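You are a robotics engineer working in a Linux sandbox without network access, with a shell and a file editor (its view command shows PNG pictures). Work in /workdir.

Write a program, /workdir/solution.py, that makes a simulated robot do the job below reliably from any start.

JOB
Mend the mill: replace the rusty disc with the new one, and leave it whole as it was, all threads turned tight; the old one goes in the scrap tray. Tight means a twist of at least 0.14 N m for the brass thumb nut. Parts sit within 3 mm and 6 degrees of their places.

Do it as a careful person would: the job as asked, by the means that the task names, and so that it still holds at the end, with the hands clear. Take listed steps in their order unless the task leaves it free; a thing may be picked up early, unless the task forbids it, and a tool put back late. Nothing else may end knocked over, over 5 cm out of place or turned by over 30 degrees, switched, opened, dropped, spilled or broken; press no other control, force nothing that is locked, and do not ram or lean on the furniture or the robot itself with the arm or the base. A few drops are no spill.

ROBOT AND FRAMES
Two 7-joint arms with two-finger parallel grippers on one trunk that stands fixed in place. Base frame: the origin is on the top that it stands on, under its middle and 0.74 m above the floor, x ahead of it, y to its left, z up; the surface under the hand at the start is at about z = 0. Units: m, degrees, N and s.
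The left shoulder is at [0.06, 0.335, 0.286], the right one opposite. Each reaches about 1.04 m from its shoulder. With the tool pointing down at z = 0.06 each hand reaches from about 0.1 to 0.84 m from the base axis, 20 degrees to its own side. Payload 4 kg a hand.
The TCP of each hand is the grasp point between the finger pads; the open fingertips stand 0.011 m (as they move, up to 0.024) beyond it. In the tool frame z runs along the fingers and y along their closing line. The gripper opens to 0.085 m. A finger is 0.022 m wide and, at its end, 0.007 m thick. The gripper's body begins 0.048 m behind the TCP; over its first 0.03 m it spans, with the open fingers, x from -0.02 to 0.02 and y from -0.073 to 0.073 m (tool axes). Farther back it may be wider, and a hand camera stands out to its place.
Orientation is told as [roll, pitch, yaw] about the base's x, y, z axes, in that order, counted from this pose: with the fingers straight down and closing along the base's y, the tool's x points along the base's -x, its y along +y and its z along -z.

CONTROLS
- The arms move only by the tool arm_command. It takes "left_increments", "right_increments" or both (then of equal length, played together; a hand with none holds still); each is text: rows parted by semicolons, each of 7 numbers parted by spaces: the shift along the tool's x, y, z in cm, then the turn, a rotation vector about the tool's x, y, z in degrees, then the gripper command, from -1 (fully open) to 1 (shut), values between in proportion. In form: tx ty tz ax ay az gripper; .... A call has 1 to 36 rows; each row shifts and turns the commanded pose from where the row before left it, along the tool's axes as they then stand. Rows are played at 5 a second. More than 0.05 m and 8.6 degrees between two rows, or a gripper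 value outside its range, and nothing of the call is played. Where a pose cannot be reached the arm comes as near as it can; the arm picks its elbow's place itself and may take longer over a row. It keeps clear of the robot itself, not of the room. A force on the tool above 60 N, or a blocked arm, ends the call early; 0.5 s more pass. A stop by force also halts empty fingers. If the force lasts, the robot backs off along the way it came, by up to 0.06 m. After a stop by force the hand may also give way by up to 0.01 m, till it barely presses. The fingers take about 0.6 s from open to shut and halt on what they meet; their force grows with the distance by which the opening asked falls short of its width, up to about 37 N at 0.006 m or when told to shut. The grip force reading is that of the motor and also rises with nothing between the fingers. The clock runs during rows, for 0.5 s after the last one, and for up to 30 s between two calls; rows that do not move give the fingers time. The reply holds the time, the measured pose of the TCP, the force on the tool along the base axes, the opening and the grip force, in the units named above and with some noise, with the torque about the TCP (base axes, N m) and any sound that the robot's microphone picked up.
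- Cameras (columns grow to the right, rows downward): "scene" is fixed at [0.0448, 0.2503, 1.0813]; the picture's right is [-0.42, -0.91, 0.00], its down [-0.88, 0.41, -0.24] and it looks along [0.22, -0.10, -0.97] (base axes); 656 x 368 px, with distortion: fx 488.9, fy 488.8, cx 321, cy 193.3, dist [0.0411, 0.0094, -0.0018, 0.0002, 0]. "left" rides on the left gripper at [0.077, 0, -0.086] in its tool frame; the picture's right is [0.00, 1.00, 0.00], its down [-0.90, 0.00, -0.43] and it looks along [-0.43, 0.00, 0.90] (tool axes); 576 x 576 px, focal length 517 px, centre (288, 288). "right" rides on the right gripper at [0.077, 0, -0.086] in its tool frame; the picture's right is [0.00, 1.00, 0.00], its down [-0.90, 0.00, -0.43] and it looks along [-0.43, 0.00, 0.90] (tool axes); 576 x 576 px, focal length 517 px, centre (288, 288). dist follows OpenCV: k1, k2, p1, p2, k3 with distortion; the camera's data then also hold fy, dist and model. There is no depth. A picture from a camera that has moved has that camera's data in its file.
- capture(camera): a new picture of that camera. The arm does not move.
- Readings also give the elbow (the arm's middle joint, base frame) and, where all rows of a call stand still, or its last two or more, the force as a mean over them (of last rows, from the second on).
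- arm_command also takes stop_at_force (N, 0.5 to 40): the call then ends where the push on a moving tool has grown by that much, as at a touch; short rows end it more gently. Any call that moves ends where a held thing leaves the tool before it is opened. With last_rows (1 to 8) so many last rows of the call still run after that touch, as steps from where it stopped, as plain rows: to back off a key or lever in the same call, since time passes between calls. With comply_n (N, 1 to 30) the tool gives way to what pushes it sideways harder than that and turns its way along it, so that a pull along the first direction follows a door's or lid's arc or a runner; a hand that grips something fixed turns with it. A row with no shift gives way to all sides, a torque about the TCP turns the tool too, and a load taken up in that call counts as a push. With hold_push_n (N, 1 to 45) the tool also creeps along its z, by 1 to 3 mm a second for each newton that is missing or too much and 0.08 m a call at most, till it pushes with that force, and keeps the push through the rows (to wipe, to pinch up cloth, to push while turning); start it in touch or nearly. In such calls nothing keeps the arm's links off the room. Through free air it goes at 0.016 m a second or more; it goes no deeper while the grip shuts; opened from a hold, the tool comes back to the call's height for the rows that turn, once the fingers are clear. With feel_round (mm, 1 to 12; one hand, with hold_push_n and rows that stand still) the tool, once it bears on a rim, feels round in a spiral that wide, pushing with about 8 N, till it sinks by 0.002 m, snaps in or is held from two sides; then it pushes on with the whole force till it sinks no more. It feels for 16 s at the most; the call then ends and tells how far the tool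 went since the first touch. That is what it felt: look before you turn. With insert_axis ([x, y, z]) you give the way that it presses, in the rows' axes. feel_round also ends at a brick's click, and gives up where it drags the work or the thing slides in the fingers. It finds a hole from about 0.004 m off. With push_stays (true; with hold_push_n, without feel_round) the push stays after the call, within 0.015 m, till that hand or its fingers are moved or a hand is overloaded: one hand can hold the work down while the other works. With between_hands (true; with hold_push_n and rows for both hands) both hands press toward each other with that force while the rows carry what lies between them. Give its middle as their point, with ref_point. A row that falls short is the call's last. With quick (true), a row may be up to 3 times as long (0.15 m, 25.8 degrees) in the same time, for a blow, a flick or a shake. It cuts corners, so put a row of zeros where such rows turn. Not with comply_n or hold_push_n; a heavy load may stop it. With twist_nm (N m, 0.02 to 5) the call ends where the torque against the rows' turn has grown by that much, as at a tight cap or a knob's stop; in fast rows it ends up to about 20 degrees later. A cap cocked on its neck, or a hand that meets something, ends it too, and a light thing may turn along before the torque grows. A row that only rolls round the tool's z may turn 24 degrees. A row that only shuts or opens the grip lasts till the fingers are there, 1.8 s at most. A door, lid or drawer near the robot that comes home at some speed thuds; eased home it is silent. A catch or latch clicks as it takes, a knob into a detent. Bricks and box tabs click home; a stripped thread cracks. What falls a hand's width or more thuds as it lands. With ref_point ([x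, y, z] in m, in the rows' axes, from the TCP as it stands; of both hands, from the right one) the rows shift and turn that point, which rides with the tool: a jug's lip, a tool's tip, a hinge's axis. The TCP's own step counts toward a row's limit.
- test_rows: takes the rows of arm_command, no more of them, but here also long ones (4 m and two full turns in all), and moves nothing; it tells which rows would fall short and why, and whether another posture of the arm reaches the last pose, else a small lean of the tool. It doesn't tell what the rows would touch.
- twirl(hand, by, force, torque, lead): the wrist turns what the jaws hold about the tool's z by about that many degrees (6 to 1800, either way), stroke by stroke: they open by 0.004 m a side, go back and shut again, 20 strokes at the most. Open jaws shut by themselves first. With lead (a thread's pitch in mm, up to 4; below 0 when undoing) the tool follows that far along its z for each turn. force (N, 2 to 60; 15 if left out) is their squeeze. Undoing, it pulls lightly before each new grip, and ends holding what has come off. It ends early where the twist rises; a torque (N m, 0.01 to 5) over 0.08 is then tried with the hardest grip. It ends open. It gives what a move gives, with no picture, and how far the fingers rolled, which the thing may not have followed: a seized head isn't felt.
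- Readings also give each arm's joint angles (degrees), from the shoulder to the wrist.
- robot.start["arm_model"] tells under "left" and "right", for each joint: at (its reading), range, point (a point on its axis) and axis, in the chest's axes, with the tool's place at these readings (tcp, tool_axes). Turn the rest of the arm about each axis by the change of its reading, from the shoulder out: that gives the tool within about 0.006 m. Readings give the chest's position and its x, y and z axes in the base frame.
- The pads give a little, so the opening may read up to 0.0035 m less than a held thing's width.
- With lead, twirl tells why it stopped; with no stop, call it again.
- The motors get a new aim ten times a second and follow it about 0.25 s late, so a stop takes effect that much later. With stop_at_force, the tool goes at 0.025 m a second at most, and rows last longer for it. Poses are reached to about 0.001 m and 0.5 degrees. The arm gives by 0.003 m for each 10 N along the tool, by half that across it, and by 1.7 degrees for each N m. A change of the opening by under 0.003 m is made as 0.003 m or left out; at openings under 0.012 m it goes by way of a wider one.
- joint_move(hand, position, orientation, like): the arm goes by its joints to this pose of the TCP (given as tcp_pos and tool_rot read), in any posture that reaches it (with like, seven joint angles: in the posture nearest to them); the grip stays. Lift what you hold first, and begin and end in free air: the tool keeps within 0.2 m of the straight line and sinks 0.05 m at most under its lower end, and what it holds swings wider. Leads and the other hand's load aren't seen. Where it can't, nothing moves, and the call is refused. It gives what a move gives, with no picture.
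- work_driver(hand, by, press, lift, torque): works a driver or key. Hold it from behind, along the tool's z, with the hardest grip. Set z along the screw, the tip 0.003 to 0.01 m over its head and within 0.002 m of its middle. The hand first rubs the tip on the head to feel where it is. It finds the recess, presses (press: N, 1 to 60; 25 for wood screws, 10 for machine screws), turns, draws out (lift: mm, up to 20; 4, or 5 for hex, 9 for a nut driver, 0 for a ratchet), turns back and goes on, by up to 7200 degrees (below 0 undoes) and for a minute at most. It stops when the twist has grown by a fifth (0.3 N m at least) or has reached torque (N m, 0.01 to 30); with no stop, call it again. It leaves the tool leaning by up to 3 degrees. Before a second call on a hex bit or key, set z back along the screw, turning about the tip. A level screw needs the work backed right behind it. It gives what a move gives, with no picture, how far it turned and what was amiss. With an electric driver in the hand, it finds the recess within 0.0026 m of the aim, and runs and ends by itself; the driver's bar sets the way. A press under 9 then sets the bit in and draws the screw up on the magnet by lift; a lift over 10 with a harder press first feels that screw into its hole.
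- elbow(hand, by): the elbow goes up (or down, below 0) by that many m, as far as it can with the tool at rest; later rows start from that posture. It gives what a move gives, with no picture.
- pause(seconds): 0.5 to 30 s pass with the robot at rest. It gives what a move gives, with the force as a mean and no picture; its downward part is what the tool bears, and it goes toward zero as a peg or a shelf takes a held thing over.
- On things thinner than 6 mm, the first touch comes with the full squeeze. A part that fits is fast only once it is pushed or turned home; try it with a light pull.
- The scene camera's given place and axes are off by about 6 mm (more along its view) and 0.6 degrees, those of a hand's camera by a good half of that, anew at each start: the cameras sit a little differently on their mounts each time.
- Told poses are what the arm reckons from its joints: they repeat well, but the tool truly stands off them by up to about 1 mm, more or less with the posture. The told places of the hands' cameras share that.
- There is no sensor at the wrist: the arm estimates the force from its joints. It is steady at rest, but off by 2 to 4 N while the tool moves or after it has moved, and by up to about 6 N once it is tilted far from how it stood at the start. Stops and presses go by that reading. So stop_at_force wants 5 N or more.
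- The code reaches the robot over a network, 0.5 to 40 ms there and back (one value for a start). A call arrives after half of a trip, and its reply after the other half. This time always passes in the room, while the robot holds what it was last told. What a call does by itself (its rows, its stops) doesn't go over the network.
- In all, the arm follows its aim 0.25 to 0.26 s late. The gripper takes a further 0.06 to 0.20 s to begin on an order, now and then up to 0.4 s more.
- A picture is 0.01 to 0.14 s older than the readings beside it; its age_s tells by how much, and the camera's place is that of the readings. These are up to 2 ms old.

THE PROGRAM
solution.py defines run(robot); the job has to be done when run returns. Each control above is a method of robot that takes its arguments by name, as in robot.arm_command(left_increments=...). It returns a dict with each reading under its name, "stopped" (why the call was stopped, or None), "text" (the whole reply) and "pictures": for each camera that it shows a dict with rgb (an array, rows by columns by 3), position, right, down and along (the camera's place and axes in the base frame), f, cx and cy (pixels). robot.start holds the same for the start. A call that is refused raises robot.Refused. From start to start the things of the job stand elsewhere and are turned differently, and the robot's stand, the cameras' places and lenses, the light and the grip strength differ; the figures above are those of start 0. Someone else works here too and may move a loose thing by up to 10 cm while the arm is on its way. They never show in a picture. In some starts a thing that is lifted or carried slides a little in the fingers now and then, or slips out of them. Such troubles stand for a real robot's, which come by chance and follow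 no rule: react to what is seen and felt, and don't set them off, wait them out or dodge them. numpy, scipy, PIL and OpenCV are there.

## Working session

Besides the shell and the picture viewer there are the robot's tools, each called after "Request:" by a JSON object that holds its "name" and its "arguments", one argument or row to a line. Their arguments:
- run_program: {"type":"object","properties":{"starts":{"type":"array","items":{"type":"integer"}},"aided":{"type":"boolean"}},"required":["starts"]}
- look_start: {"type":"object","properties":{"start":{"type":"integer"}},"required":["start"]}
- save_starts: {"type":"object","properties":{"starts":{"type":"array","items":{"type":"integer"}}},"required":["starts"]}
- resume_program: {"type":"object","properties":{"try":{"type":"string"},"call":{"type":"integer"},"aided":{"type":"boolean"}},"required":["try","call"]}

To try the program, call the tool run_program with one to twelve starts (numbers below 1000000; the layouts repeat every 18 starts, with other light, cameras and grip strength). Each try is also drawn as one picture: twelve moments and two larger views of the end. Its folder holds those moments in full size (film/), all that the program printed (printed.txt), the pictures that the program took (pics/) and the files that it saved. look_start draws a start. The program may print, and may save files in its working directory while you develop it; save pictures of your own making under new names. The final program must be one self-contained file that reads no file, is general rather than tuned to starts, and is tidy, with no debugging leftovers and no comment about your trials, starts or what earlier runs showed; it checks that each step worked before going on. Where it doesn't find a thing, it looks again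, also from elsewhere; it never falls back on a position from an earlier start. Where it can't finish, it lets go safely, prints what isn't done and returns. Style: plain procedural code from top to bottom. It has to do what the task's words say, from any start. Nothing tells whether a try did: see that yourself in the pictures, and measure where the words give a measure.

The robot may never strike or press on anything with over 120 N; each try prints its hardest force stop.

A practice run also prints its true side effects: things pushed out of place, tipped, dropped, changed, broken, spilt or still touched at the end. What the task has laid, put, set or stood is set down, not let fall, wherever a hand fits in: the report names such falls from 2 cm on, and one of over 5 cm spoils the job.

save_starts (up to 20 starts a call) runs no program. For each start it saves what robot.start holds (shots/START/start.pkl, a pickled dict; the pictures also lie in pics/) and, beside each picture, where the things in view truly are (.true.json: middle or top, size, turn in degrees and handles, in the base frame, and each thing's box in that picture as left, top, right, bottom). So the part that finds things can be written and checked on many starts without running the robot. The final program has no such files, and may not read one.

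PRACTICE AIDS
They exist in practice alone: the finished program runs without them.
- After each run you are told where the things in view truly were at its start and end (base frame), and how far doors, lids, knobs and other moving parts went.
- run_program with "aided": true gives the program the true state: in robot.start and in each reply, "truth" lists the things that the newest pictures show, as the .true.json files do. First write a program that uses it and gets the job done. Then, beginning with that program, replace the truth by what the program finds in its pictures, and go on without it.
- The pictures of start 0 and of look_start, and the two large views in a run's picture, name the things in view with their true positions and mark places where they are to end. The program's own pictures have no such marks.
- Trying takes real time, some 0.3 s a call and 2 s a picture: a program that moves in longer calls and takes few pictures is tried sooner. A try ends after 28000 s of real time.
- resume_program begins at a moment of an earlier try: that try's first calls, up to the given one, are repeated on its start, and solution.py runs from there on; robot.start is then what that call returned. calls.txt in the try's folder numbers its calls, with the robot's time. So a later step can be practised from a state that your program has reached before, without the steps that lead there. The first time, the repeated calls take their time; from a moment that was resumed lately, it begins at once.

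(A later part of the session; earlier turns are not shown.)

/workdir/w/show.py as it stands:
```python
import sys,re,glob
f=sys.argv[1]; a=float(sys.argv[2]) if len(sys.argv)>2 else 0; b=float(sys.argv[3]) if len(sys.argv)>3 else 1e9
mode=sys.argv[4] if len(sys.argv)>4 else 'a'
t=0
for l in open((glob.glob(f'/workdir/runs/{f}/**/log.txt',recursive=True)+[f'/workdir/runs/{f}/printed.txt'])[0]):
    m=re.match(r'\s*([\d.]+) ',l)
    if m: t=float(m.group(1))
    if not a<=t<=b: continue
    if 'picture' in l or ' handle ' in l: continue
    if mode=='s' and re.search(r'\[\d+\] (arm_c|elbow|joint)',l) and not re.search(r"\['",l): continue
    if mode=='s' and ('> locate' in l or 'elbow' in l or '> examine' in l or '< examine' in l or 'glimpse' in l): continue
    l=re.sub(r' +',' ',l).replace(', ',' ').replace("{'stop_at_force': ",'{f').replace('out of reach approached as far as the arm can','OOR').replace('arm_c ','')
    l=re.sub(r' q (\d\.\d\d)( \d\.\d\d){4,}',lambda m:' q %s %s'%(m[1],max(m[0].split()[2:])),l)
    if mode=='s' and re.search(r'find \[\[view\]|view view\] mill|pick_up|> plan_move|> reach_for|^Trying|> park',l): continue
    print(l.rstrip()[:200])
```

```bash
cd /workdir; python3 w/show.py 053_start2069 555 670 a | grep -vE "> locate|examine|picture" | cut -c1-300 | head -40
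```

```text
 559.1 [209] joint r 1 [357.7 -219.8 159.5] [0.0 -0.2 91.4] F [0.8 -0.9 -0.5] Tz -0.06 w 0.0851 q [22 13 2 122 -1 44 -107] e [153 -298 694]
 559.1 - find [[view view view] tray [ 0.358 -0.22 0. ] 0.15] = [(360.7 -230.3 0.0 y90.0 t0.0) 0.75] TRUE c(360 -230 11) y-90.0 t0 z[0.0 0.022]
 559.1 > pick_up [old disc tray]
 559.1 > plan_move [old disc tray]
 559.1 < plan_move = [right (-1.3 0.0 49.6 y180.0 t172.5) tray False 1.27 (360.7 -230.3 4.0 y-165.0 t0.0)]
 559.1 > reach_for [right old disc (-1.3 0.0 49.6 y180.0 t172.5)]
 562.1 [212] joint r 1 [382.3 -39.4 169.3] [0.5 -3.2 117.8] F [1.3 -0.8 -0.6] Tz -0.21 w 0.0851 q [40 25 0 101 -4 53 -99] e [202 -217 666]
 563.8 [213] joint r 1 [302.3 148.0 178.4] [0.2 -7.5 145.7] F [1.8 -1.2 -0.9] Tz -0.07 w 0.0851 q [58 36 0 79 -8 63 -89] e [195 -119 623]
 564.9 [214] r 1 [302.3 147.7 178.9] [0.1 -7.6 145.7] F [1.0 -1.7 0.3] Tz -0.04 w 0.0419 q [58 36 0 79 -8 63 -89] e [196 -120 624]
 565.9 [215] r 2 {f10} [302.4 147.7 178.9] [0.1 -7.6 145.7] F [0.9 -1.5 0.4] Tz -0.06 w 0.0419 q [58 36 0 79 -8 63 -89] e [196 -120 624]
 565.9 - track [view mill 0.45] = True (292.2 154.0 0.0 y-124.4 t0.0) q 1.00 TRUE c(321 189 59) y-124.0 t0 z[0.0 0.118]
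 570.0 [217] r 18 {f10} [293.0 153.0 99.1] [0.1 -7.6 145.7] F [2.6 -0.7 -0.1] Tz 0.12 w 0.0419 q [59 42 0 85 -8 52 -88] e [208 -90 597]
 571.2 [218] r 1 [293.1 153.1 99.2] [0.1 -7.6 145.7] F [2.8 -0.8 0.1] Tz 0.1 w 0.018 q [59 42 0 85 -8 52 -88] e [208 -90 597]
 571.2 < pick_up = tray
 571.2 > set_down [tray]
 575.1 [219] r 17 {f10} [293.4 153.1 179.5] [0.1 -7.6 145.7] F [2.0 -1.1 -1.8] Tz -0.08 w 0.018 q [59 36 0 79 -8 63 -90] e [190 -117 623]
 575.8 [220] joint r 1 [293.4 153.0 179.3] [0.1 -7.6 145.7] F [1.7 -1.4 -1.8] Tz -0.09 w 0.018 q [59 36 0 79 -8 63 -90] e [190 -117 623]
 575.8 - measure_load [view old disc] = None (291.6 153.7 129.8 y145.0 t0.2) held(4.7 0.3 49.3 y-179.3 t172.5) q 0.71 0.85 TRUE c(292 154 155) y-124.0 t0 z[0.13 0.18]
 579.6 [222] joint r 1 [390.4 -39.6 180.0] [0.5 -4.5 169.8] F [2.2 -1.0 -1.9] Tz 0.06 w 0.018 q [38 27 -1 95 -2 60 -48] e [215 -215 658]
 582.6 [223] joint r 1 [362.0 -229.8 181.7] [0.1 -7.7 -164.4] F [2.0 1.0 -2.1] Tz -0.15 w 0.018 q [16 16 -1 113 0 57 -2] e [174 -302 690]
 582.6 - measure_load [view old disc] = None (360.7 -231.1 131.1 y-164.0 t0.8) held(5.2 0.8 50.4 y179.6 t173.1) q 0.39 0.82 TRUE c(360 -231 156) y-76.0 t1 z[0.13 0.182]
 588.4 [225] r 22 {f10} [360.9 -229.0 77.4] [0.3 -6.7 -165.4] F [2.1 -0.9 -0.4] Tz -0.15 w 0.018 q [17 28 -1 122 0 36 -4] e [250 -276 657]
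 591.1 [226] r 11 {f6} [361.4 -229.1 54.6] [0.2 -6.7 -165.4] F [0.7 -1.1 0.6] Tz -0.21 w 0.018 q [17 31 -1 123 0 32 -4] e [270 -271 646] ['stopped in row 11 (right hand): the force on the tool changed
 592.0 [227] r 1 [361.4 -229.1 54.5] [0.2 -6.7 -165.4] F [0.8 -0.8 -0.1] Tz -0.2 w 0.0419 q [17 31 -1 123 0 32 -4] e [270 -271 646]
 596.1 [228] r 18 {f10} [370.2 -226.1 134.3] [0.2 -6.6 -165.4] F [0.9 -1.2 -0.8] Tz -0.21 w 0.0419 q [16 21 -1 116 0 48 -4] e [210 -290 677]
 596.1 - track [view tray 0.45] = True (360.8 -230.1 0.0 y90.0 t0.0) q 0.93 TRUE c(360 -230 11) y-90.0 t0 z[0.0 0.022]
 596.1 - track [view old disc] = True (360.8 -229.9 4.0 y-165.0 t0.0) q 0.80 TRUE c(360 -229 29) y-77.0 t0 z[0.004 0.054]
 596.1 > bring [new disc mill]
 597.3 [230] r 1 [370.1 -226.1 134.1] [0.2 -6.7 -165.4] F [0.9 -1.3 -0.7] Tz -0.22 w 0.0851 q [16 21 -1 116 0 48 -4] e [210 -290 677]
 601.9 [231] r 20 {f10} [370.5 -226.1 225.1] [0.2 -6.6 -165.4] F [2.0 -0.8 -0.7] Tz -0.12 w 0.0851 q [16 13 -1 108 0 65 -3] e [152 -307 695]
 605.2 [232] joint r 1 [216.2 -65.6 225.0] [-5.8 3.5 -177.3] F [2.5 -1.2 -2.3] Tz -0.12 w 0.0851 q [46 1 -13 122 0 49 -56] e [70 -326 706]
 608.4 [233] joint r 1 [7.6 -52.2 225.4] [-18.8 -6.4 172.5] F [1.9 -1.2 -2.2] Tz 0.17 w 0.0851 q [96 -10 -3 136 -1 34 -106] e [73 -407 699]
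 614.7 [235] joint r 1 [5.3 -39.2 154.4] [0.0 14.8 -78.9] F [0.4 -0.7 -0.4] Tz -0.05 w 0.0851 q [100 3 0 139 0 22 1] e [59 -301 706]
 614.7 REFUSED joint_move it found no way there; nothing moved [[ 0.007 -0.052 0.15 ] [18.882 -6.718 30.137] arr(7,)]
 614.7 [237] test_rows right hand would fall short: row 1 (row 1: the arm would meet the robot's body; short by 0.013 m and 107.0 degrees; no clear posture reaches the last pose from here)
 614.7 > recover [new disc the right hand was held up on its way]
Trying again: the right hand was held up on its way.
 615.9 [238] r 1 [5.3 -39.2 154.3] [0.0 14.8 -78.9] F [0.4 -0.6 -0.5] Tz -0.05 w 0.0425 q [100 4 0 139 0 21 1] e [60 -300 706]
 619.0 [239] r 13 {f10} [7.9 -54.0 212.6] [0.0 14.8 -78.9] F [2.1 -0.2 -0.5] Tz 0.09 w 0.0425 q [99 -6 0 134 0 37 1] e [73 -376 704]
 619.0 > park [right (292.2 154.0 340.0 y-37.7 t180.0)]
```

```bash
cd /workdir && python3 w/show.py 053_start2056 555 2060 s | grep -E "recover|plan_move =|find .* nut|Trying|set_down" | cut -c1-170 | head -60
```

```text
 562.1 > set_down [mill]
 566.1 > recover [nut the nut slipped out of the fingers]
 609.0 - find [[view view view] nut [0.34 0.139 0.086] 0.15] = [(397.8 147.1 17.1 y95.1 t179.4) 0.784] TRUE c(339 140 9) y-61.0 t0 z[0.0 0.018] 24.9s
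 649.1 - find [[view view view] nut [0.398 0.147 0.017] 0.15] = [(397.7 146.8 17.2 y-165.6 t178.4) 0.758] TRUE c(339 140 9) y-61.0 t0 z[0.0 0.018] 23.2s
 649.1 < plan_move = [left (-1.3 0.0 -9.4 y0.0 t7.5) table False 125 (340.0 140.0 18.0 y-0.0 t180.0)] 7.2s
 694.9 > set_down [table]
 749.3 - find [[view view view] nut [0.34 0.14 0.018] 0.15] = [(340.6 139.6 16.9 y107.4 t179.3) 0.728] TRUE c(340 141 9) y138.0 t179 z[0.0 0.019] 23.3s
 749.3 < plan_move = [left (-1.3 0.0 -9.4 y0.0 t7.5) table False 124 (340.0 140.0 18.0 y-0.0 t180.0)] 5.9s
 805.0 > set_down [table]
 854.8 - find [[view view view] nut [0.34 0.14 0.018] 0.15] = [(341.3 139.4 16.8 y167.6 t178.9) 0.745] TRUE c(341 141 9) y47.0 t180 z[0.0 0.018] 23.5s
 854.8 < plan_move = [left (-1.3 0.0 -9.4 y0.0 t7.5) table False 124 (340.0 140.0 18.0 y-0.0 t180.0)] 5.9s
 909.4 > set_down [table]
 958.6 - find [[view view view] nut [0.34 0.14 0.018] 0.15] = [(340.9 139.8 16.4 y-137.0 t178.9) 0.725] TRUE c(340 141 9) y-37.0 t178 z[0.0 0.019] 25.7s
 958.6 < plan_move = [left (-1.3 0.0 -9.4 y0.0 t7.5) table False 126 (340.0 140.0 18.0 y-0.0 t180.0)] 6.8s
1014.7 > set_down [table]
1064.1 - find [[view view view] nut [0.34 0.14 0.018] 0.15] = [(341.2 139.2 16.6 y-175.3 t178.9) 0.751] TRUE c(341 140 9) y-127.0 t180 z[0.0 0.018] 24.7s
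1064.1 < plan_move = [left (-1.3 0.0 -9.4 y0.0 t7.5) table False 125 (340.0 140.0 18.0 y-0.0 t180.0)] 6.5s
1119.5 > set_down [table]
1168.5 - find [[view view view] nut [0.34 0.14 0.018] 0.15] = [(341.9 139.6 16.5 y19.6 t179.2) 0.757] TRUE c(341 141 9) y154.0 t179 z[0.0 0.019] 24.3s
1168.5 < plan_move = [left (-1.3 0.0 -9.4 y0.0 t7.5) table False 126 (340.0 140.0 18.0 y-0.0 t180.0)] 6.2s
1223.8 > set_down [table]
1273.1 - find [[view view view] nut [0.34 0.14 0.018] 0.15] = [(341.5 139.0 17.1 y-100.6 t177.1) 0.735] TRUE c(341 140 9) y75.0 t180 z[0.0 0.018] 25.1s
1273.1 < plan_move = [left (-1.3 0.0 -9.4 y0.0 t7.5) table False 124 (340.0 140.0 18.0 y-0.0 t180.0)] 6.7s
1326.7 > set_down [table]
1377.0 - find [[view view view] nut [0.34 0.14 0.018] 0.15] = [(341.5 139.6 16.7 y-84.7 t179.2) 0.741] TRUE c(341 141 9) y-33.0 t179 z[0.0 0.019] 25.6s
1377.0 < plan_move = [left (-1.3 0.0 -9.4 y0.0 t7.5) table False 125 (340.0 140.0 18.0 y-0.0 t180.0)] 6.7s
1432.9 > set_down [table]
1481.6 - find [[view view view] nut [0.34 0.14 0.018] 0.15] = [(341.1 139.5 16.8 y174.3 t179.5) 0.718] TRUE c(340 141 9) y-112.0 t180 z[0.0 0.018] 25.2s
1481.6 < plan_move = [left (-8.8 0.0 -8.8 y0.0 t45.0) table False 118 (300.0 260.0 19.1 y-90.0 t105.0)] 6.6s
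1528.9 > set_down [table]
1594.9 - find [[view view view] nut [0.3 0.26 0.019] 0.15] = [(298.7 253.3 15.6 y-174.6 t89.0) 0.583] TRUE c(298 263 15) y-2.0 t90 z[-0.005 0.035] 23.6s
1594.9 < plan_move = [left (17.8 0.0 13.0 y0.0 t82.5) table False 56.1 (260.0 -140.0 7.3 y0.0 t45.0)] 5.3s
1642.8 > set_down [table]
1710.5 - find [[view view view] nut [ 0.26 -0.14 0.007] 0.15] = [(262.2 -141.3 0.0 y0.0 t0.0) 0.805] TRUE c(262 -140 9) y110.0 t0 z[0.0 0.018]
1726.6 < plan_move = [right (-0.0 0.0 28.7 y180.0 t180.0) mill False 0.626 (494.7 2.3 114.0 y-142.5 t0.0)]
1785.0 > set_down [mill]
1792.0 > recover [nut the nut slipped out of the fingers]
1835.6 - find [[view view view] nut [ 0.261 -0.142 0.118] 0.15] = [(179.2 -156.5 17.0 y85.7 t179.3) 0.726] TRUE c(262 -140 84) y110.0 t0 z[0.075 0.093] 25.6s
1877.4 - find [[view view view] nut [ 0.179 -0.157 0.017] 0.15] = [(179.7 -157.0 16.7 y-139.2 t179.4) 0.702] TRUE c(262 -140 84) y110.0 t0 z[0.075 0.093] 27.3s
1877.4 < plan_move = [right (6.1 0.0 -9.7 y0.0 t37.5) table False 112 (340.0 -140.0 19.1 y-60.0 t105.0)] 4.1s
1924.6 > set_down [table]
1972.0 - find [[view view view] nut [ 0.34 -0.14 0.019] 0.15] = [(343.4 -135.5 14.1 y-153.5 t90.4) 0.586] TRUE c(348 -142 15) y27.0 t90 z[-0.007 0.036] 23.7s
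1972.0 < plan_move = [right (16.2 0.0 18.7 y180.0 t127.5) mill False 11.4 (493.9 2.6 114.0 y-83.2 t0.0)] 2.0s
2014.6 > set_down [mill]
2016.5 > recover [nut the nut slipped out of the fingers]
```

```bash
cd /workdir && ls && wc -l w/s1.py w/s2.py w/s3.py && python3 w/show.py 053_start2069 0 60 | head -80
```

```text
pics
runs
shots
solution.py
start0
w
  455 w/s1.py
  465 w/s2.py
  677 w/s3.py
 1597 total
 0.0 > survey []
 0.0 > glimpses [[view] mill 0.55]
 0.0 - find [[view] mill [0.5 0.05] 0.6] = [(270.4 166.9 1.6 y0.0 t0.0) 0.419] TRUE c(320 188 59) y-129.0 t0 z[0.0 0.118] 1.7s
 0.0 < glimpses = [] 1.7s
 0.0 > glimpses [[view] new disc 0.55]
 0.0 - find [[view] new disc [0.5 0.05] 0.6] = [(-3.3 1.4 0.0 y0.0 t0.0) 0.554] TRUE c(214 -67 25) y-13.0 t0 z[0.0 0.05] 1.6s
 0.0 < glimpses = [(-3.3 1.4 0.0 y0.0 t0.0)] 1.6s
 0.0 > glimpses [[view] tray 0.55]
 0.0 - find [[view] tray [0.5 0.05] 0.6] = [None 0] TRUE c(360 -230 11) y-90.0 t0 z[0.0 0.022]
 0.0 < glimpses = []
 0.0 > glimpses [[view] rest 0.55]
 0.0 - find [[view] rest [0.5 0.05] 0.6] = [(360.7 444.4 0.0 y89.8 t0.0) 0.797]
 0.0 < glimpses = [(360.7 444.4 0.0 y89.8 t0.0)]
 0.0 > park [right (340.0 300.0 360.0 y-6.1 t180.0)]
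 4.7 [2] r 2 {f10} [375.5 -24.7 318.3] [0.0 0.0 0.1] F [1.2 -1.9 0.3] Tz -0.05 w 0.0851 q [40 18 -5 82 1 79 134] e [164 -250 685]
 8.7 [3] joint r 1 [406.8 -192.9 349.3] [0.1 0.2 -89.8] F [-0.6 -0.4 -2.1] Tz -0.14 w 0.0851 q [23 8 2 89 0 81 69] e [117 -311 702]
 12.8 [4] joint r 1 [363.6 -334.3 380.0] [0.0 0.0 -179.9] F [1.1 -1.4 -1.1] Tz -0.03 w 0.0851 q [8 -1 9 94 0 87 0] e [50 -336 705]
 17.6 [5] joint l 1 [340.1 299.8 360.0] [-0.1 -0.1 63.9] F [-0.2 -0.4 0.8] Tz 0.01 w 0.0851 q [9 -4 3 100 0 83 109] e [30 341 705]
 23.9 [7] joint l 1 [339.9 300.1 360.1] [0.0 -0.2 174.0] F [0.7 -0.2 0.9] Tz -0.04 w 0.0851 q [3 -4 -1 100 0 83 0] e [31 337 706]
 30.1 [9] joint l 1 [340.0 300.0 359.8] [0.2 -0.1 -76.4] F [1.1 1.0 0.7] Tz -0.08 w 0.0851 q [-1 -4 -7 100 0 83 -108] e [28 334 705]
 30.1 > glimpses [[view view view] mill 0.55]
 30.1 - find [[view] mill [0.5 0.05] 0.6] = [(555.3 341.7 -0.7 y0.0 t0.0) 0.35] TRUE c(320 188 59) y-129.0 t0 z[0.0 0.118]
 30.1 - find [[view] mill [0.5 0.05] 0.6] = [(283.7 157.2 -9.0 y0.0 t0.0) 0.982] TRUE c(320 188 59) y-129.0 t0 z[0.0 0.118]
 30.1 - find [[view] mill [0.5 0.05] 0.6] = [(284.9 154.0 -8.9 y0.0 t0.0) 0.973] TRUE c(320 188 59) y-129.0 t0 z[0.0 0.118]
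 30.1 < glimpses = [(283.7 157.2 -9.0 y0.0 t0.0) (284.9 154.0 -8.9 y0.0 t0.0)]
 30.1 > glimpses [[view view view] tray 0.55]
 30.1 - find [[view] tray [0.5 0.05] 0.6] = [None 0] TRUE c(360 -230 11) y-90.0 t0 z[0.0 0.022]
 30.1 - find [[view] tray [0.5 0.05] 0.6] = [None 0] TRUE c(360 -230 11) y-90.0 t0 z[0.0 0.022]
 30.1 - find [[view] tray [0.5 0.05] 0.6] = [(357.7 -220.0 0.0 y89.0 t0.0) 0.867] TRUE c(360 -230 11) y-90.0 t0 z[0.0 0.022]
 30.1 < glimpses = [(357.7 -220.0 0.0 y89.0 t0.0)]
 30.1 > find_crank []
 30.1 > locate [mill]
 30.1 > examine [mill (283.7 157.2 0.0 y0.0 t0.0)]
 30.1 > examine_mill [left [0.284 0.157 0. ]]
 34.3 [11] joint l 1 [283.9 156.6 340.3] [0.0 0.2 -108.5] F [1.7 0.9 -0.5] Tz 0.1 w 0.0851 q [32 -3 -5 103 0 79 -108] e [41 348 705]
 40.6 [13] joint l 1 [283.6 157.1 339.8] [0.2 0.0 141.7] F [0.5 0.0 0.2] Tz 0.05 w 0.0851 q [35 -3 -2 103 0 79 1] e [42 348 706]
 46.9 [15] joint l 1 [283.7 157.4 340.0] [0.2 0.1 31.7] F [-0.4 -0.1 0.1] Tz -0.06 w 0.0851 q [38 -3 0 103 0 79 110] e [43 350 705]
 49.0 [17] joint l 1 [283.1 157.4 209.5] [0.2 0.2 31.7] F [0.6 -0.3 1.1] Tz 0.21 w 0.0851 q [37 4 0 122 0 53 111] e [87 316 705]
 55.3 [19] joint l 1 [283.5 157.4 209.8] [-0.1 -0.1 141.8] F [0.6 0.5 0.7] Tz -0.08 w 0.0851 q [41 3 4 122 0 53 1] e [85 315 705]
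```

```bash
cd /workdir && cat w/s3.py
```

```text
# ---------------------------------------------------------------- finding things

# How high a part's origin lies when it sits on a base. The nut's is where its thread begins.
SEATS = {'nut': {'mill': 0.114}, 'crank': {'mill': 0.055, 'rest': 0.015},
         'old disc': {'mill': 0.05, 'tray': 0.004}, 'new disc': {'mill': 0.05}}
NUT_TIGHT = 0.107
BOWL = [(0, 0.05, 0.08, 0.065), (0, 0.08, 0.105, 0.088)]
FOUND = 0.55


def look(camera):
    """A new view. A part in that hand is measured anew and then masked like the fingers."""
    view = make_view(camera, STATE['robot'].capture(camera=camera)['pictures'][camera])
    name = load_of(camera)
    if name:
        measure_load(view, name)
        blank_out(view, outward(STATE['at'][name], SHAPES[name]['skin']))
    pixels = project(view, TABLE_GRID)
    tint = sample(cv2.blur(view['tint'], (5, 5)), pixels)
    STATE['bare'] |= (abs(tint) < 0.1).all(-1) & (sample(view['free'], pixels) > 0.9)
    return view


def measure_load(view, name):
    """Finds how the part lies in the fingers; it can slide and pivot only in the plane of the pads."""
    tool, held = tool_pose(view['camera']), STATE['load']['held']
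    views = [dict(view, told=np.linalg.inv(tool) @ view['told'], maps={})]
    slack = np.array([0.002, 0.0003, 0.002, 0.3, 1.5 if name == 'nut' else 4, 3 if name == 'crank' else 0.3])
    fits = [refine(views, name, held, slack)]
    if fits[0][1] < 0.85:
        jitter = RANDOM.normal(size=(6000, 6)) * slack * [2, 1, 2.5, 1, 2, 2]
        pivot = pose_of(grip_point(name, held))
        trials = nudged(held @ pivot, jitter[:, :3], jitter[:, 3:]) @ np.linalg.inv(pivot)
        slides = nudged(held, np.outer(np.arange(1, 12) * MM, tool[2, :3] * [-1, 0, -1]))
        fits += [grow(views, name, trials, slack), *(refine(views, name, slide, slack) for slide in slides)]
    # The farther a fit lies from where the part was, the better it has to be.
    pose, quality = max(fits, key=lambda fit: fit[1] - min(25 * np.linalg.norm((fit[0] - held)[:3, 3]), 0.25))
    if quality > 0.5:
        STATE['load']['held'] = pose
    STATE['at'][name] = tool @ STATE['load']['held']


def seat_of(name):
    """What a thing sits on properly, if anything."""
    pose = STATE['at'][name]
    for base, height in SEATS.get(name, {}).items():
        below = height - NUT_TIGHT if name == 'nut' else 0
        if (base in STATE['at'] and apart(pose, STATE['at'][base]) < (0.025 if base == 'tray' else 0.005)
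                and -0.003 - below < pose[2, 3] - height < 0.003 and tilt_of(pose) < 7):
            return base
    return 'table' if abs(pose[2, 3]) < 0.003 and tilt_of(pose) < 5 else None


def slack_on(name, seat):
    """How far a thing can be off its expected pose on that seat (m, degrees)."""
    yaw = 5 if name in ('crank', 'rest', 'tray') else 0
    if seat in ('table', 'tray'):
        return [0.005, 0.005, 0.001 if name == 'mill' else 0, 0, 0, yaw]
    if seat and name == 'crank':
        return [0.002, 0.002, 0.001, 2, 2, yaw]
    if seat:
        return [0.0003, 0.0003, 0.003 if name == 'nut' else 0.0003, 0, 0, 0]
    return [0.003, 0.003, 0.003, 4, 4, 4]


def remember(name, pose):
    """Notes a thing's pose; what sits on it goes along. Heights count from the foot of the mill."""
    if name == 'mill':
        pose = nudged(pose, -pose[2, 3] * UP)
    for part in [p for p in SEATS if p in STATE['at'] and seat_of(p) == name]:
        STATE['at'][part] = pose @ np.linalg.inv(STATE['at'][name]) @ STATE['at'][part]
    STATE['at'][name] = pose


def track(view, name, least=0.45):
    """Measures a thing where it is expected and tells whether it is there."""
    expected, slack = STATE['at'][name], np.array(slack_on(name, seat_of(name)))
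    pose, quality = refine([view], name, expected, slack)
    if quality < 0.7:
        jitter = RANDOM.normal(size=(600, 6)) * slack
        trials = nudged(expected, jitter[:, :3], jitter[:, 3:])
        if name == 'crank':
            trials = np.vstack([trials, expected @ pose_of(turn=np.outer(np.arange(0, 360, 3), UP))])
        other, better = search([view], name, trials, slack)
        if better > quality + 0.08:
            pose, quality = other, better
    there = quality > 0.7 or (quality > least and colour_match(view, name, pose[None])[0] > 0.3)
    if there and name in SEATS and name != 'crank':
        # The spin of a round part cannot be seen, so it stays as expected.
        pose = pose @ pose_of(turn=heading(expected[:3, 0] @ pose[:3, :3]) * UP)
    if there:
        remember(name, pose)
    return there


def in_sight(view, name):
    """Whether enough of a thing would show in a view, past the fingers, their load and the bowl."""
    pose, mill = STATE['at'][name], STATE['at']['mill']
    points, _, _, shown, _ = outline(view, name, pose[None])
    behind = hidden(inward(mill, points), inward(mill, camera_pose(view)[None, :3, 3]), BOWL)
    return shown.sum() >= 30 and (seat_of(name) if apart(pose, mill) < 0.085 else behind.mean() < 0.3)


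def expect(view, name, least=0.45):
    if not track(view, name, least) and in_sight(view, name):
        STATE['sure'].discard(name)
        raise Trouble(f'the {name} is not where it was')


def grid_round(middle, reach, step, heights=(0.0,)):
    line = np.arange(-reach, reach, step)
    return np.stack(np.meshgrid(middle[0] + line, middle[1] + line, heights), -1).reshape(-1, 3)


def fallen_poses(views, name, middle, reach):
    """Trial poses, turned any way, that put a part where the views show its colour."""
    colour, anchors = next(iter(SHAPES[name]['colours'].items()))
    step = max(SHAPES[name]['grain'], reach / 70)
    points = grid_round(middle, reach, step, np.arange(0.003, 0.15, step)).reshape(-1, 1, 3)
    shows, sees = np.zeros((2, len(points)))
    for view in views:
        for some in np.array_split(np.arange(len(points)), len(points) // 30000 + 1):
            pixels = project(view, points[some])
            shows[some] += sample(coarse_maps(view, name, 1)[1][colour], pixels)[:, 0]
            sees[some] += sample(view['free'], pixels)[:, 0]
    # Places that only some of the views agree on stay in the draw, as a part may be half hidden.
    odds = (shows > 0.5) * shows ** 7 / np.maximum(sees, 1)
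    if not odds.any():
        return np.zeros((0, 4, 4))
    count = 150000
    turns = Rotation.from_quat(RANDOM.normal(size=(count, 4))).as_rotvec(degrees=True)
    # Most parts end up nearly upright or upside down.
    turns[::3, :2] *= 0.2
    poses = pose_of(RANDOM.choice(points[:, 0], count, p=odds / odds.sum()), turns)
    poses[::2] = poses[::2] @ DOWN
    poses = poses @ pose_of(-RANDOM.choice(anchors, count))
    lowest = (poses[:, 2, :3] @ SHAPES[name]['skin'][::7].T).min(1) + poses[:, 2, 3]
    in_mill = np.linalg.norm(poses[:, :2, 3] - STATE['at']['mill'][:2, 3], axis=1) < 0.15
    return poses[(lowest > -0.006) & ((lowest < 0.02) | in_mill)]


def pierces_bowl(name, pose):
    points = inward(STATE['at']['mill'], outward(pose, SHAPES[name]['skin']))
    heights = points[np.linalg.norm(points[:, :2], axis=1) < 0.045, 2]
    return (heights < 0.03).any() and (heights > 0.048).any()


def search_in_view(views, name, poses, slack):
    """Like search, but a fit counts for less where the views miss most of the thing."""
    pose, quality = search(views, name, poses, slack)
    if quality:
        seen = np.mean([sample(view['free'], outline(view, name, pose[None])[1]) for view in views])
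        quality *= min(2 * seen, 1)
    return pose, quality


def find(views, name, middle, reach):
    """The best fit of a thing near a place: on one of its seats, standing on the table or fallen."""
    spots = grid_round(middle, reach, SHAPES[name]['grain'])
    turned = slack_on(name, 'table')[5] > 0
    trials = {'table': pose_of(spots, np.outer(RANDOM.uniform(0, 360 * turned, len(spots)), UP))}
    for base, height in SEATS.get(name, {}).items():
        if base in STATE['at'] and base != 'tray':
            sinks = [0, 0.003, 0.007] if name == 'nut' else [0]
            yaw, sink = combinations(range(0, 360 * turned + 1, 3), sinks)
            trials[base] = STATE['at'][base] @ pose_of(np.outer(height - sink, UP), np.outer(yaw, UP))
    fits = []
    for seat, poses in trials.items():
        pose, quality = search_in_view(views, name, poses, slack_on(name, seat))
        # Down in the bowl, which mirrors the rust, little more than half of the old disc's outline shows.
        fits.append((pose, quality / (0.6 if (name, seat) == ('old disc', 'mill') else 1)))
    if name in STATE['handled'] and best_of(fits)[1] < 0.75:
        poses = fallen_poses(views, name, middle, reach)
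        lie = tilt_of(poses) // 45
        for kind in np.unique(lie):
            pose, quality = search_in_view(views, name, poses[lie == kind], [0.005] * 3 + [12] * 3)
            if quality and not pierces_bowl(name, pose):
                fits.append((pose, quality - 0.06))
    return best_of(fits)


def viewpoint(hand, spot, distance, roll):
    """A pose from which the hand's camera looks down on a spot; it leans or turns only where it has to."""
    lean, turn = combinations(np.arange(-30, 50, 5), np.arange(-50, 51, 25))
    downs = pointing_down(hand, spot * [1, 1, 0], roll) @ pose_of(turn=np.outer(turn, UP))
    axis = towards(heading(spot - STATE['shoulder'][hand]) - 90)
    tools = backed_off(nudged(downs, turn=np.outer(lean, axis)), distance)
    highest = np.array([raised(tool, 0.24) for tool in tools])
    return tools[(strain(hand, tools) + strain(hand, highest) + abs(turn) / 12).argmin()]


def nearest_hand(spot):
    costs = {hand: np.linalg.norm((spot - STATE['shoulder'][hand])[:2]) + handover(hand)
             + strain(hand, viewpoint(hand, spot, 0.22, 0)) for hand in SIDE}
    return STATE['load'].get('hand') or min(costs, key=costs.get)


def look_round(hand, spot, distance):
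    """Three views of a spot from different sides."""
    make_room(hand, viewpoint(hand, spot, distance, 0))
    if not load_of(hand):
        set_jaws(hand, WIDE)
    views = []
    for roll in np.copysign(110, posture(hand, STATE['aim'][hand])[-1]) * np.array([1, 0, -1]):
        cross_over(hand, viewpoint(hand, spot, distance, roll))
        views.append(look(hand))
    return views


def overviews():
    """Ever more views of the whole table: the fixed camera's, then those of each hand."""
    yield [look('scene')]
    for x, y in ((0.34, 0.3), (0.34, -0.12), (0.55, -0.1)):
        spot = np.array([x, y, 0])
        yield look_round(nearest_hand(spot), spot, 0.36)


def on_table(pose):
    """Whether there is bare table round this place, as there is round anything real."""
    distance = np.linalg.norm(TABLE_GRID - pose[:3, 3] * [1, 1, 0], axis=-1)
    around = STATE['bare'][(distance > 0.1) & (distance < 0.16)]
    return around.sum() > 200


def glimpses(views, name, least):
    """The poses at which a thing seems to show in one of the views, the likeliest first."""
    fits = sorted((find([view], name, (0.5, 0.05), 0.6) for view in views), key=lambda fit: -fit[1])
    return [pose for pose, quality in fits if quality > least and on_table(pose)]


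def examine_mill(hand, spot):
    """Measures the mill's axis by its rim and its yaw by its handle; the first time also the camera."""
    views = look_round(hand, spot, 0.34)
    if hand not in STATE['calibrated']:
        views += look_round(hand, spot, 0.21)
        if not calibrate(views, pose_of(grid_round(spot, 0.12, 0.006, np.arange(-0.012, 0.013, 0.004)))):
            return None, 0.0
        STATE['calibrated'].add(hand)
    pose, quality = find(views, 'mill', spot, 0.15)
    if quality < FOUND:
        return None, 0.0
    trials, slack = nudged(pose, turn=np.outer(np.arange(0, 360, 2), UP)), [0, 0, 0, 0, 0, 5]
    pose, handle = best_of(search([view], 'handle', trials, slack) for view in views)
    return (refine(views, 'handle', pose, slack)[0], quality) if handle > 0.4 else (None, 0.0)


def ready(hand):
    """Sees to it that a hand's camera has been calibrated."""
    if hand not in STATE['calibrated']:
        pose, quality = examine_mill(hand, STATE['at']['mill'][:3, 3])
        if not quality:
            raise Trouble(f'the {hand} hand cannot make out the mill')
        remember('mill', pose)


def examine(name, pose):
    """Looks for a thing from close by round a pose, and once more from right over where it seems to be."""
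    for _ in range(3):
        spot = pose[:3, 3]
        hand = nearest_hand(spot)
        if name == 'mill':
            pose, quality = examine_mill(hand, spot)
        else:
            ready(hand)
            pose, quality = find(look_round(hand, spot, 0.16 + min(spot[2], 0.07)), name, spot, 0.15)
        if quality < 0.2 or apart(pose, pose_of(spot)) < 0.04:
            break
    return pose, quality


def leads(name):
    """Ever more poses at which a thing may be: the last one known, then those at which it seems to show."""
    yield STATE['at'][name]
    for views in overviews():
        yield from glimpses(views, name, 0.35)


def locate(name):
    """Makes sure where a thing is."""
    if name in {'table', *STATE['sure']}:
        return
    for lead in leads(name):
        pose, quality = examine(name, lead)
        if quality > {'crank': 0.35, 'new disc': 0.55}.get(name, 0.4):
            remember(name, pose)
            STATE['sure'].add(name)
            return
    raise Stuck(f'the {name} was not found')


def find_crank():
    """Measures which way the crank points on the mill. The nut and the old disc are on its axis."""
    locate('mill')
    mill = STATE['at']['mill']
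    trials = mill @ pose_of(SEATS['crank']['mill'] * UP, np.outer(np.arange(0, 360, 2), UP))
    views = look_round(nearest_hand(mill[:3, 3]), mill[:3, 3], 0.21)
    crank, quality = search(views, 'crank', trials, slack_on('crank', 'mill'))
    if quality < 0.4:
        raise Trouble('the crank was not found on the mill')
    STATE['crank yaw'] = wrapped(heading(crank[:3, 0]) - heading(mill[:3, 0]))
    STATE['at'].update({'crank': crank, 'nut': nudged(mill, NUT_TIGHT * UP),
                        'old disc': nudged(mill, SEATS['old disc']['mill'] * UP)})
    STATE['sure'].update(['nut', 'crank', 'old disc'])


def survey():
    """Finds everything that the job needs before anything is touched."""
    wanted = ['mill', 'new disc', 'tray', 'rest']
    for views in overviews():
        for name in [name for name in wanted if name not in STATE['at']]:
            for pose in glimpses(views, name, FOUND)[:1]:
                remember(name, pose)
        missing = [name for name in wanted if name not in STATE['at']]
        if not missing:
            return find_crank()
    raise Trouble(f'the {missing[0]} was not found')


# ---------------------------------------------------------------- handling parts

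PITCH = 0.00125
HALF_STROKE = 122
TCP_OVER_NUT = 0.029
TWIST = 0.16


def reach_for(hand, name, grip):
    """Brings the open fingers round a part, looking at it on the way and once they are there."""
    ready(hand)
    make_room(hand, STATE['at'][name] @ grip)
    cross_over(hand, backed_off(STATE['at'][name] @ grip, 0.08))
    set_jaws(hand, OPEN)
    creep(hand, backed_off(STATE['at'][name] @ grip, 0.08))
    view, seat = look(hand), seat_of(name)
    if seat in ('mill', 'rest'):
        expect(view, seat)
    if seat != 'mill' or 'disc' not in name:
        expect(view, name, 0.25)
        creep(hand, STATE['at'][name] @ grip, 0.0015)
        if seat:
            expect(look(hand), name, 0.25)
    creep(hand, STATE['at'][name] @ grip, 0.0015)


def take_hold(hand, name):
    STATE['handled'].add(name)
    set_jaws(hand, HOLDS[name][0] - 0.01)
    if abs(opening_of(hand) - HOLDS[name][0] + 0.001) > 0.004:
        raise Trouble(f'the fingers did not get a proper hold of the {name}')
    # The pads centre the part between them and turn its axis into their plane.
    held = np.linalg.inv(tool_pose(hand)) @ STATE['at'][name]
    pivot = pose_of(grip_point(name, held))
    held = held @ pivot
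    held = nudged(held, -held[1, 3] * LEFT, np.degrees(np.cross(held[:3, 2], held[:3, 2] * [1, 0, 1])))
    STATE['load'] = {'hand': hand, 'name': name, 'held': held @ np.linalg.inv(pivot), 'width': HOLDS[name][0]}


def pull_clear(hand, name):
    """Draws a part out from under the mill's bowl or handle, where lifting it would tip the mill over."""
    part, mill = (outward(STATE['at'][thing], SHAPES[thing]['skin']) for thing in (name, 'mill'))
    if part[:, 2].min() < 0.02:
        roof = cKDTree(mill[mill[:, 2] > 0.05, :2])
        shifts = (0.01 * steps * towards(angle) for steps in range(50) for angle in range(0, 360, 15))
        shift = next(shift for shift in shifts if roof.query((part + shift)[:, :2])[0].min() > 0.012)
        if shift.any():
            creep(hand, nudged(STATE['aim'][hand], shift + 0.004 * UP))


def let_go(hand):
    STATE['load'] = {}
    set_jaws(hand, OPEN)


def over_nut(hand, roll, rise=0.0):
    """The tool's pose for turning the nut on the spindle."""
    position = STATE['at']['mill'][:3, 3] + (STATE['at']['nut'][2, 3] + TCP_OVER_NUT + rise) * UP
    return pointing_down(hand, position, roll)


def reach_for_nut(roll):
    hand = min(SIDE, key=lambda hand: strain(hand, over_nut(hand, 0)) + handover(hand))
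    reach_for(hand, 'nut', np.linalg.inv(STATE['at']['nut']) @ over_nut(hand, roll))
    return hand


def roll_round_nut(hand, roll):
    """Rolls the open fingers round the nut, by way of the middle of the wrist's range."""
    play(hand, way(hand, [over_nut(hand, 0)], 0.03))
    arrive(hand, over_nut(hand, roll))


def watch_nut(hand):
    """Measures anew where the mill stands and how high the nut is on its thread."""
    view = look(hand)
    expect(view, 'mill')
    STATE['at']['nut'] = nudged(STATE['at']['mill'], STATE['at']['nut'][2, 3] * UP)
    expect(view, 'nut', 0.25)
    return STATE['at']['nut'][2, 3]


def first_stroke(hand, loose):
    """Where the fingers first take the nut to undo it, and the poses that lead from there into the stroke."""
    if loose:
        # A nut that has dropped onto the spindle sticks until it has been turned in a little.
        return [over_nut(hand, 90 - HALF_STROKE), over_nut(hand, -HALF_STROKE, -PITCH / 4)]
    # Pressing down keeps the mill from turning along while a tight nut is broken loose.
    return [over_nut(hand, turn - HALF_STROKE, rise) for turn, rise in ((0, 0), (0, -0.003), (30, -0.003))]


def pull_at_nut(hand, lifted):
    """Pulls lightly at the nut and tells how far it has come up."""
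    before = tool_pose(hand)[2, 3]
    move(hand, lifted, 0.001, stop_at_force=6)
    return tool_pose(hand)[2, 3] - before


def mill_stands(hand):
    """Whether the mill is seen to stand on the table, and not to hang from the nut."""
    pose, quality = refine([look(hand)], 'mill', STATE['at']['mill'], [0.005] * 3 + [0] * 3)
    return quality > 0.6 and pose[2, 3] < 0.0015


def unscrew():
    """Turns the nut off the spindle, stroke by stroke. Returns the hand that then holds it."""
    hand, in_thread = reach_for_nut(-HALF_STROKE), False
    for stroke in range(18):
        height = watch_nut(hand)
        rise = PITCH * 2 * HALF_STROKE / 360
        near_end = height + rise > SEATS['nut']['mill'] - 0.002 or stroke > 8
        start, *stops = [over_nut(hand, -HALF_STROKE)] if in_thread else first_stroke(hand, near_end)
        middle, turned = over_nut(hand, 0, rise / 2), over_nut(hand, HALF_STROKE - 50, rise)
        back, pulled, lifted = (over_nut(hand, HALF_STROKE, rise + pull) for pull in (0, 0.0018, 0.009))
        stops += [middle, turned, pulled, back] if near_end else [middle, back]
        arrive(hand, start, within=0.0015)
        take_hold(hand, 'nut')
        if not play(hand, way(hand, stops, 0.001)):
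            raise Trouble('the nut does not turn')
        came_up = pull_at_nut(hand, lifted) if near_end else 0.0
        if came_up > 0.004 and mill_stands(hand):
            return hand
        in_thread = came_up < 0.001
        move(hand, back, 0.002)
        let_go(hand)
        STATE['at']['nut'] = nudged(STATE['at']['mill'], min(height + rise, SEATS['nut']['mill']) * UP)
        roll_round_nut(hand, -HALF_STROKE)
    raise Trouble('the nut does not come off')


def pick_up(name, base):
    """Takes a part in a grip that suits where it goes next. Returns that base, or a stop on the way."""
    if name == 'nut' and seat_of('nut') == 'mill':
        unscrew()
        return base
    plan = plan_move(name, base)
    hand = plan['hand']
    reach_for(hand, name, plan['grip'])
    if plan['pinch']:
        set_jaws(hand, 0.0)
        STATE['load'] = {'hand': hand, 'name': name, 'held': np.linalg.inv(plan['hold']), 'width': 0.0}
    else:
        take_hold(hand, name)
    pull_clear(hand, name)
    return plan['stop']


def set_down(base):
    """Sets the part in the hand down on a base, lets go of it and backs off."""
    hand, name = STATE['load']['hand'], STATE['load']['name']
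    top = 0.0 if base == 'table' else SHAPES[base]['skin'][:, 2].max()

    def best_place():
        grips, points = np.linalg.inv(STATE['load']['held'])[None], obstacles(without=name)
        poses, dislike = places(name, base)
        # Where the fingertips meet the table before the part does, it is let go just above it.
        for rise in (0, 0.004, 0.008) if base == 'table' else (0,):
            best, costs = easiest(hand, nudged(poses, rise * UP), dislike, grips, points)
            if costs[0] < NO_GO:
                return best[0]
        raise Trouble(f'the {name} cannot be set on the {base} in this grip')

    def tool_for(pose):
        return pose @ np.linalg.inv(STATE['load']['held'])

    cross_over(hand, STATE['aim'][hand])
    look(hand)
    place = best_place()
    make_room(hand, tool_for(place))
    cross_over(hand, tool_for(place))
    for attempt in range(5):
        view = look(hand)
        if base in ('mill', 'rest'):
            before = STATE['at'][base]
            expect(view, base)
            place = STATE['at'][base] @ np.linalg.inv(before) @ place
        aside = towards(120 * attempt) * (0.0012 if attempt > 1 else 0)
        entry = nudged(place, aside + (max(top - place[2, 3], 0) + 0.005) * UP)
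        creep(hand, tool_for(entry), 0.0009)
        move(hand, tool_for(nudged(place, aside - 0.004 * UP)), 0.003, stop_at_force=6)
        if STATE['at'][name][2, 3] - place[2, 3] < 0.0022:
            break
        cross_over(hand, tool_for(place))
    else:
        STATE['sure'].discard(base)
        raise Trouble(f'the {name} does not go onto the {base}')
    let_go(hand)
    STATE['at'][name] = place
    creep(hand, backed_off(STATE['aim'][hand], 0.08))
    view = look(hand)
    if base != 'table':
        expect(view, base)
    if not (seat_of(name) and track(view, name)):
        STATE['sure'].discard(name)


def recover(name, trouble):
    """After a mishap: distrusts what may have moved, and backs an empty hand off."""
    print(f'Trying again: {trouble}.')
    hand = STATE['working']
    if hand and not load_of(hand):
        STATE['sure'] -= {name, 'mill', *SEATS.get(name, ())}
        set_jaws(hand, OPEN)
        if STATE['aim'][hand][2, 3] < 0.17:
            move(hand, backed_off(STATE['aim'][hand], 0.06), 0.005, stop_at_force=10)


def insist(name, step, *details):
    """Does a step on the named thing, and does it anew after a mishap. Returns what the step returns."""
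    for _ in range(4):
        try:
            return step(*details)
        except Trouble as trouble:
            recover(name, trouble)
    raise Stuck(f'there is too much trouble with the {name}')


def in_place(name, base):
    """Whether a part sits on the base; on the mill, the crank also has to point as it did."""
    if (name, base) == ('crank', 'mill'):
        yaw = heading(STATE['at'][name][:3, 0]) - heading(STATE['at'][base][:3, 0])
        return seat_of(name) == base and abs(wrapped(yaw - STATE['crank yaw'])) < 3
    return seat_of(name) == base


def bring(name, base):
    """Moves a part onto a base or the table, and sees that it sits there."""
    if (name, base) == ('crank', 'mill'):
        # Only a look from all sides tells whether the mill has been turned meanwhile.
        STATE['sure'].discard('mill')
    stops = []
    for attempt in range(18):
        try:
            locate('mill')
            if not STATE['load']:
                locate(base)
                locate(name)
                if in_place(name, base):
                    return
                in_bowl = 0.015 < apart(STATE['at'][name], STATE['at']['mill']) < 0.07
                if name == 'nut' and in_bowl and attempt > 2:
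                    raise Buried('the nut lies out of reach in the bowl')
                # Where the part will not go at the second try, it is put down for a new grip.
                stop = pick_up(name, base)
                stops = [stop, stop] + [refuge(name, base)] * (stop == base)
            stop = stops.pop(0) if stops else 'table'
            locate(stop)
            set_down(stop)
        except Trouble as trouble:
            recover(name, trouble)
    raise Stuck(f'the {name} could not be put on the {base}')


def run_down(hand):
    """Turns the nut down its thread; tells whether it has come to its seat and withstands the twist there."""
    resists = False
    for _ in range(12):
        reply = STATE['robot'].twirl(hand=hand, by=30 if resists else 360, lead=PITCH / MM, torque=TWIST)
        STATE['reply'] = reply
        STATE['aim'][hand], STATE['jaws'][hand] = tool_pose(hand), opening_of(hand)
        resisted, resists = resists, 'rose to the torque' in (reply['stopped'] or '')
        set_jaws(hand, OPEN)
        height = watch_nut(hand)
        roll_round_nut(hand, 60)
        if resisted and resists and abs(reply['fingers rolled']) < 8:
            return height < NUT_TIGHT + 0.0015
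    return False


def tighten():
    """Screws the nut on and tells whether it has become tight."""
    bring('nut', 'mill')
    hand = reach_for_nut(60)
    tight = run_down(hand)
    if tight:
        # A last turn in the hardest grip, pressing down so that the mill stays put.
        set_jaws(hand, 0.0)
        if not play(hand, way(hand, [over_nut(hand, roll, -0.003) for roll in (60, 50, 40, 40)], 0.001)):
            raise Trouble('the last turn of the nut was cut short')
        set_jaws(hand, OPEN)
        watch_nut(hand)
    creep(hand, backed_off(STATE['aim'][hand], 0.08))
    return tight


def fasten_nut():
    """Turns the nut tight. One that jams or does not take the thread is taken off and started anew."""
    for _ in range(3):
        if insist('nut', tighten):
            return
        bring('nut', 'table')
    raise Stuck('the nut does not get tight')


def withdraw():
    """Puts what is still held on the table, or else lowers it until it rests, and takes the hand clear."""
    hand = STATE['working']
    try:
        if load_of(hand):
            set_down('table')
    except Trouble:
        if load_of(hand):
            move(hand, nudged(STATE['aim'][hand], -STATE['aim'][hand][2, 3] * UP), 0.005, stop_at_force=6)
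    let_go(hand)
    park(hand, STATE['aim'][other(hand)])


# ---------------------------------------------------------------- the job

MOVES = [('nut', 'table'), ('crank', 'rest'), ('old disc', 'tray'),
         ('new disc', 'mill'), ('crank', 'mill'), ('nut', 'mill')]


def begin(robot):
    start = robot.start
    STATE.update({'robot': robot, 'reply': start, 'at': {}, 'sure': set(), 'load': {}, 'working': None,
                  'calibrated': set(), 'handled': set(), 'missed': {hand: [] for hand in SIDE},
                  'table tint': {}, 'bare': np.zeros(TABLE_GRID.shape[:2], bool),
                  'mount': {camera: np.eye(4) for camera in ('scene', *SIDE)}})
    STATE['aim'] = {hand: tool_pose(hand) for hand in SIDE}
    STATE['jaws'] = {hand: min(opening_of(hand), WIDE) for hand in SIDE}
    STATE['shoulder'] = {hand: np.add(start['chest position'], start['arm_model'][hand]['point'][1])
                         for hand in SIDE}


def unbury():
    """Takes the topmost part out of the mill to get at a nut that has fallen in."""
    STATE['sure'].discard('nut')
    for name, base in (('crank', 'rest'), ('old disc', 'tray'), ('new disc', 'table')):
        if seat_of(name) == 'mill':
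            return bring(name, base)
    raise Stuck('the nut cannot be got out of the bowl')


def run(robot):
    begin(robot)
    done = 0
    try:
        insist('mill', survey)
        while done < len(MOVES):
            try:
                bring(*MOVES[done])
                if done == len(MOVES) - 1:
                    fasten_nut()
                done += 1
            except Buried:
                done = 0
                unbury()
        print('The mill is mended.')
    except (Stuck, robot.Refused) as reason:
        undone = [f'{name} to the {base}' for name, base in MOVES[done:]] + ['nut turned tight']
        print(f'Stopped: {reason}. Not done: {", ".join(undone)}.')
    if STATE['working']:
        try:
            insist('mill', withdraw)
        except (Stuck, robot.Refused):
            print(f'The {STATE["working"]} hand could not be taken clear.')
```

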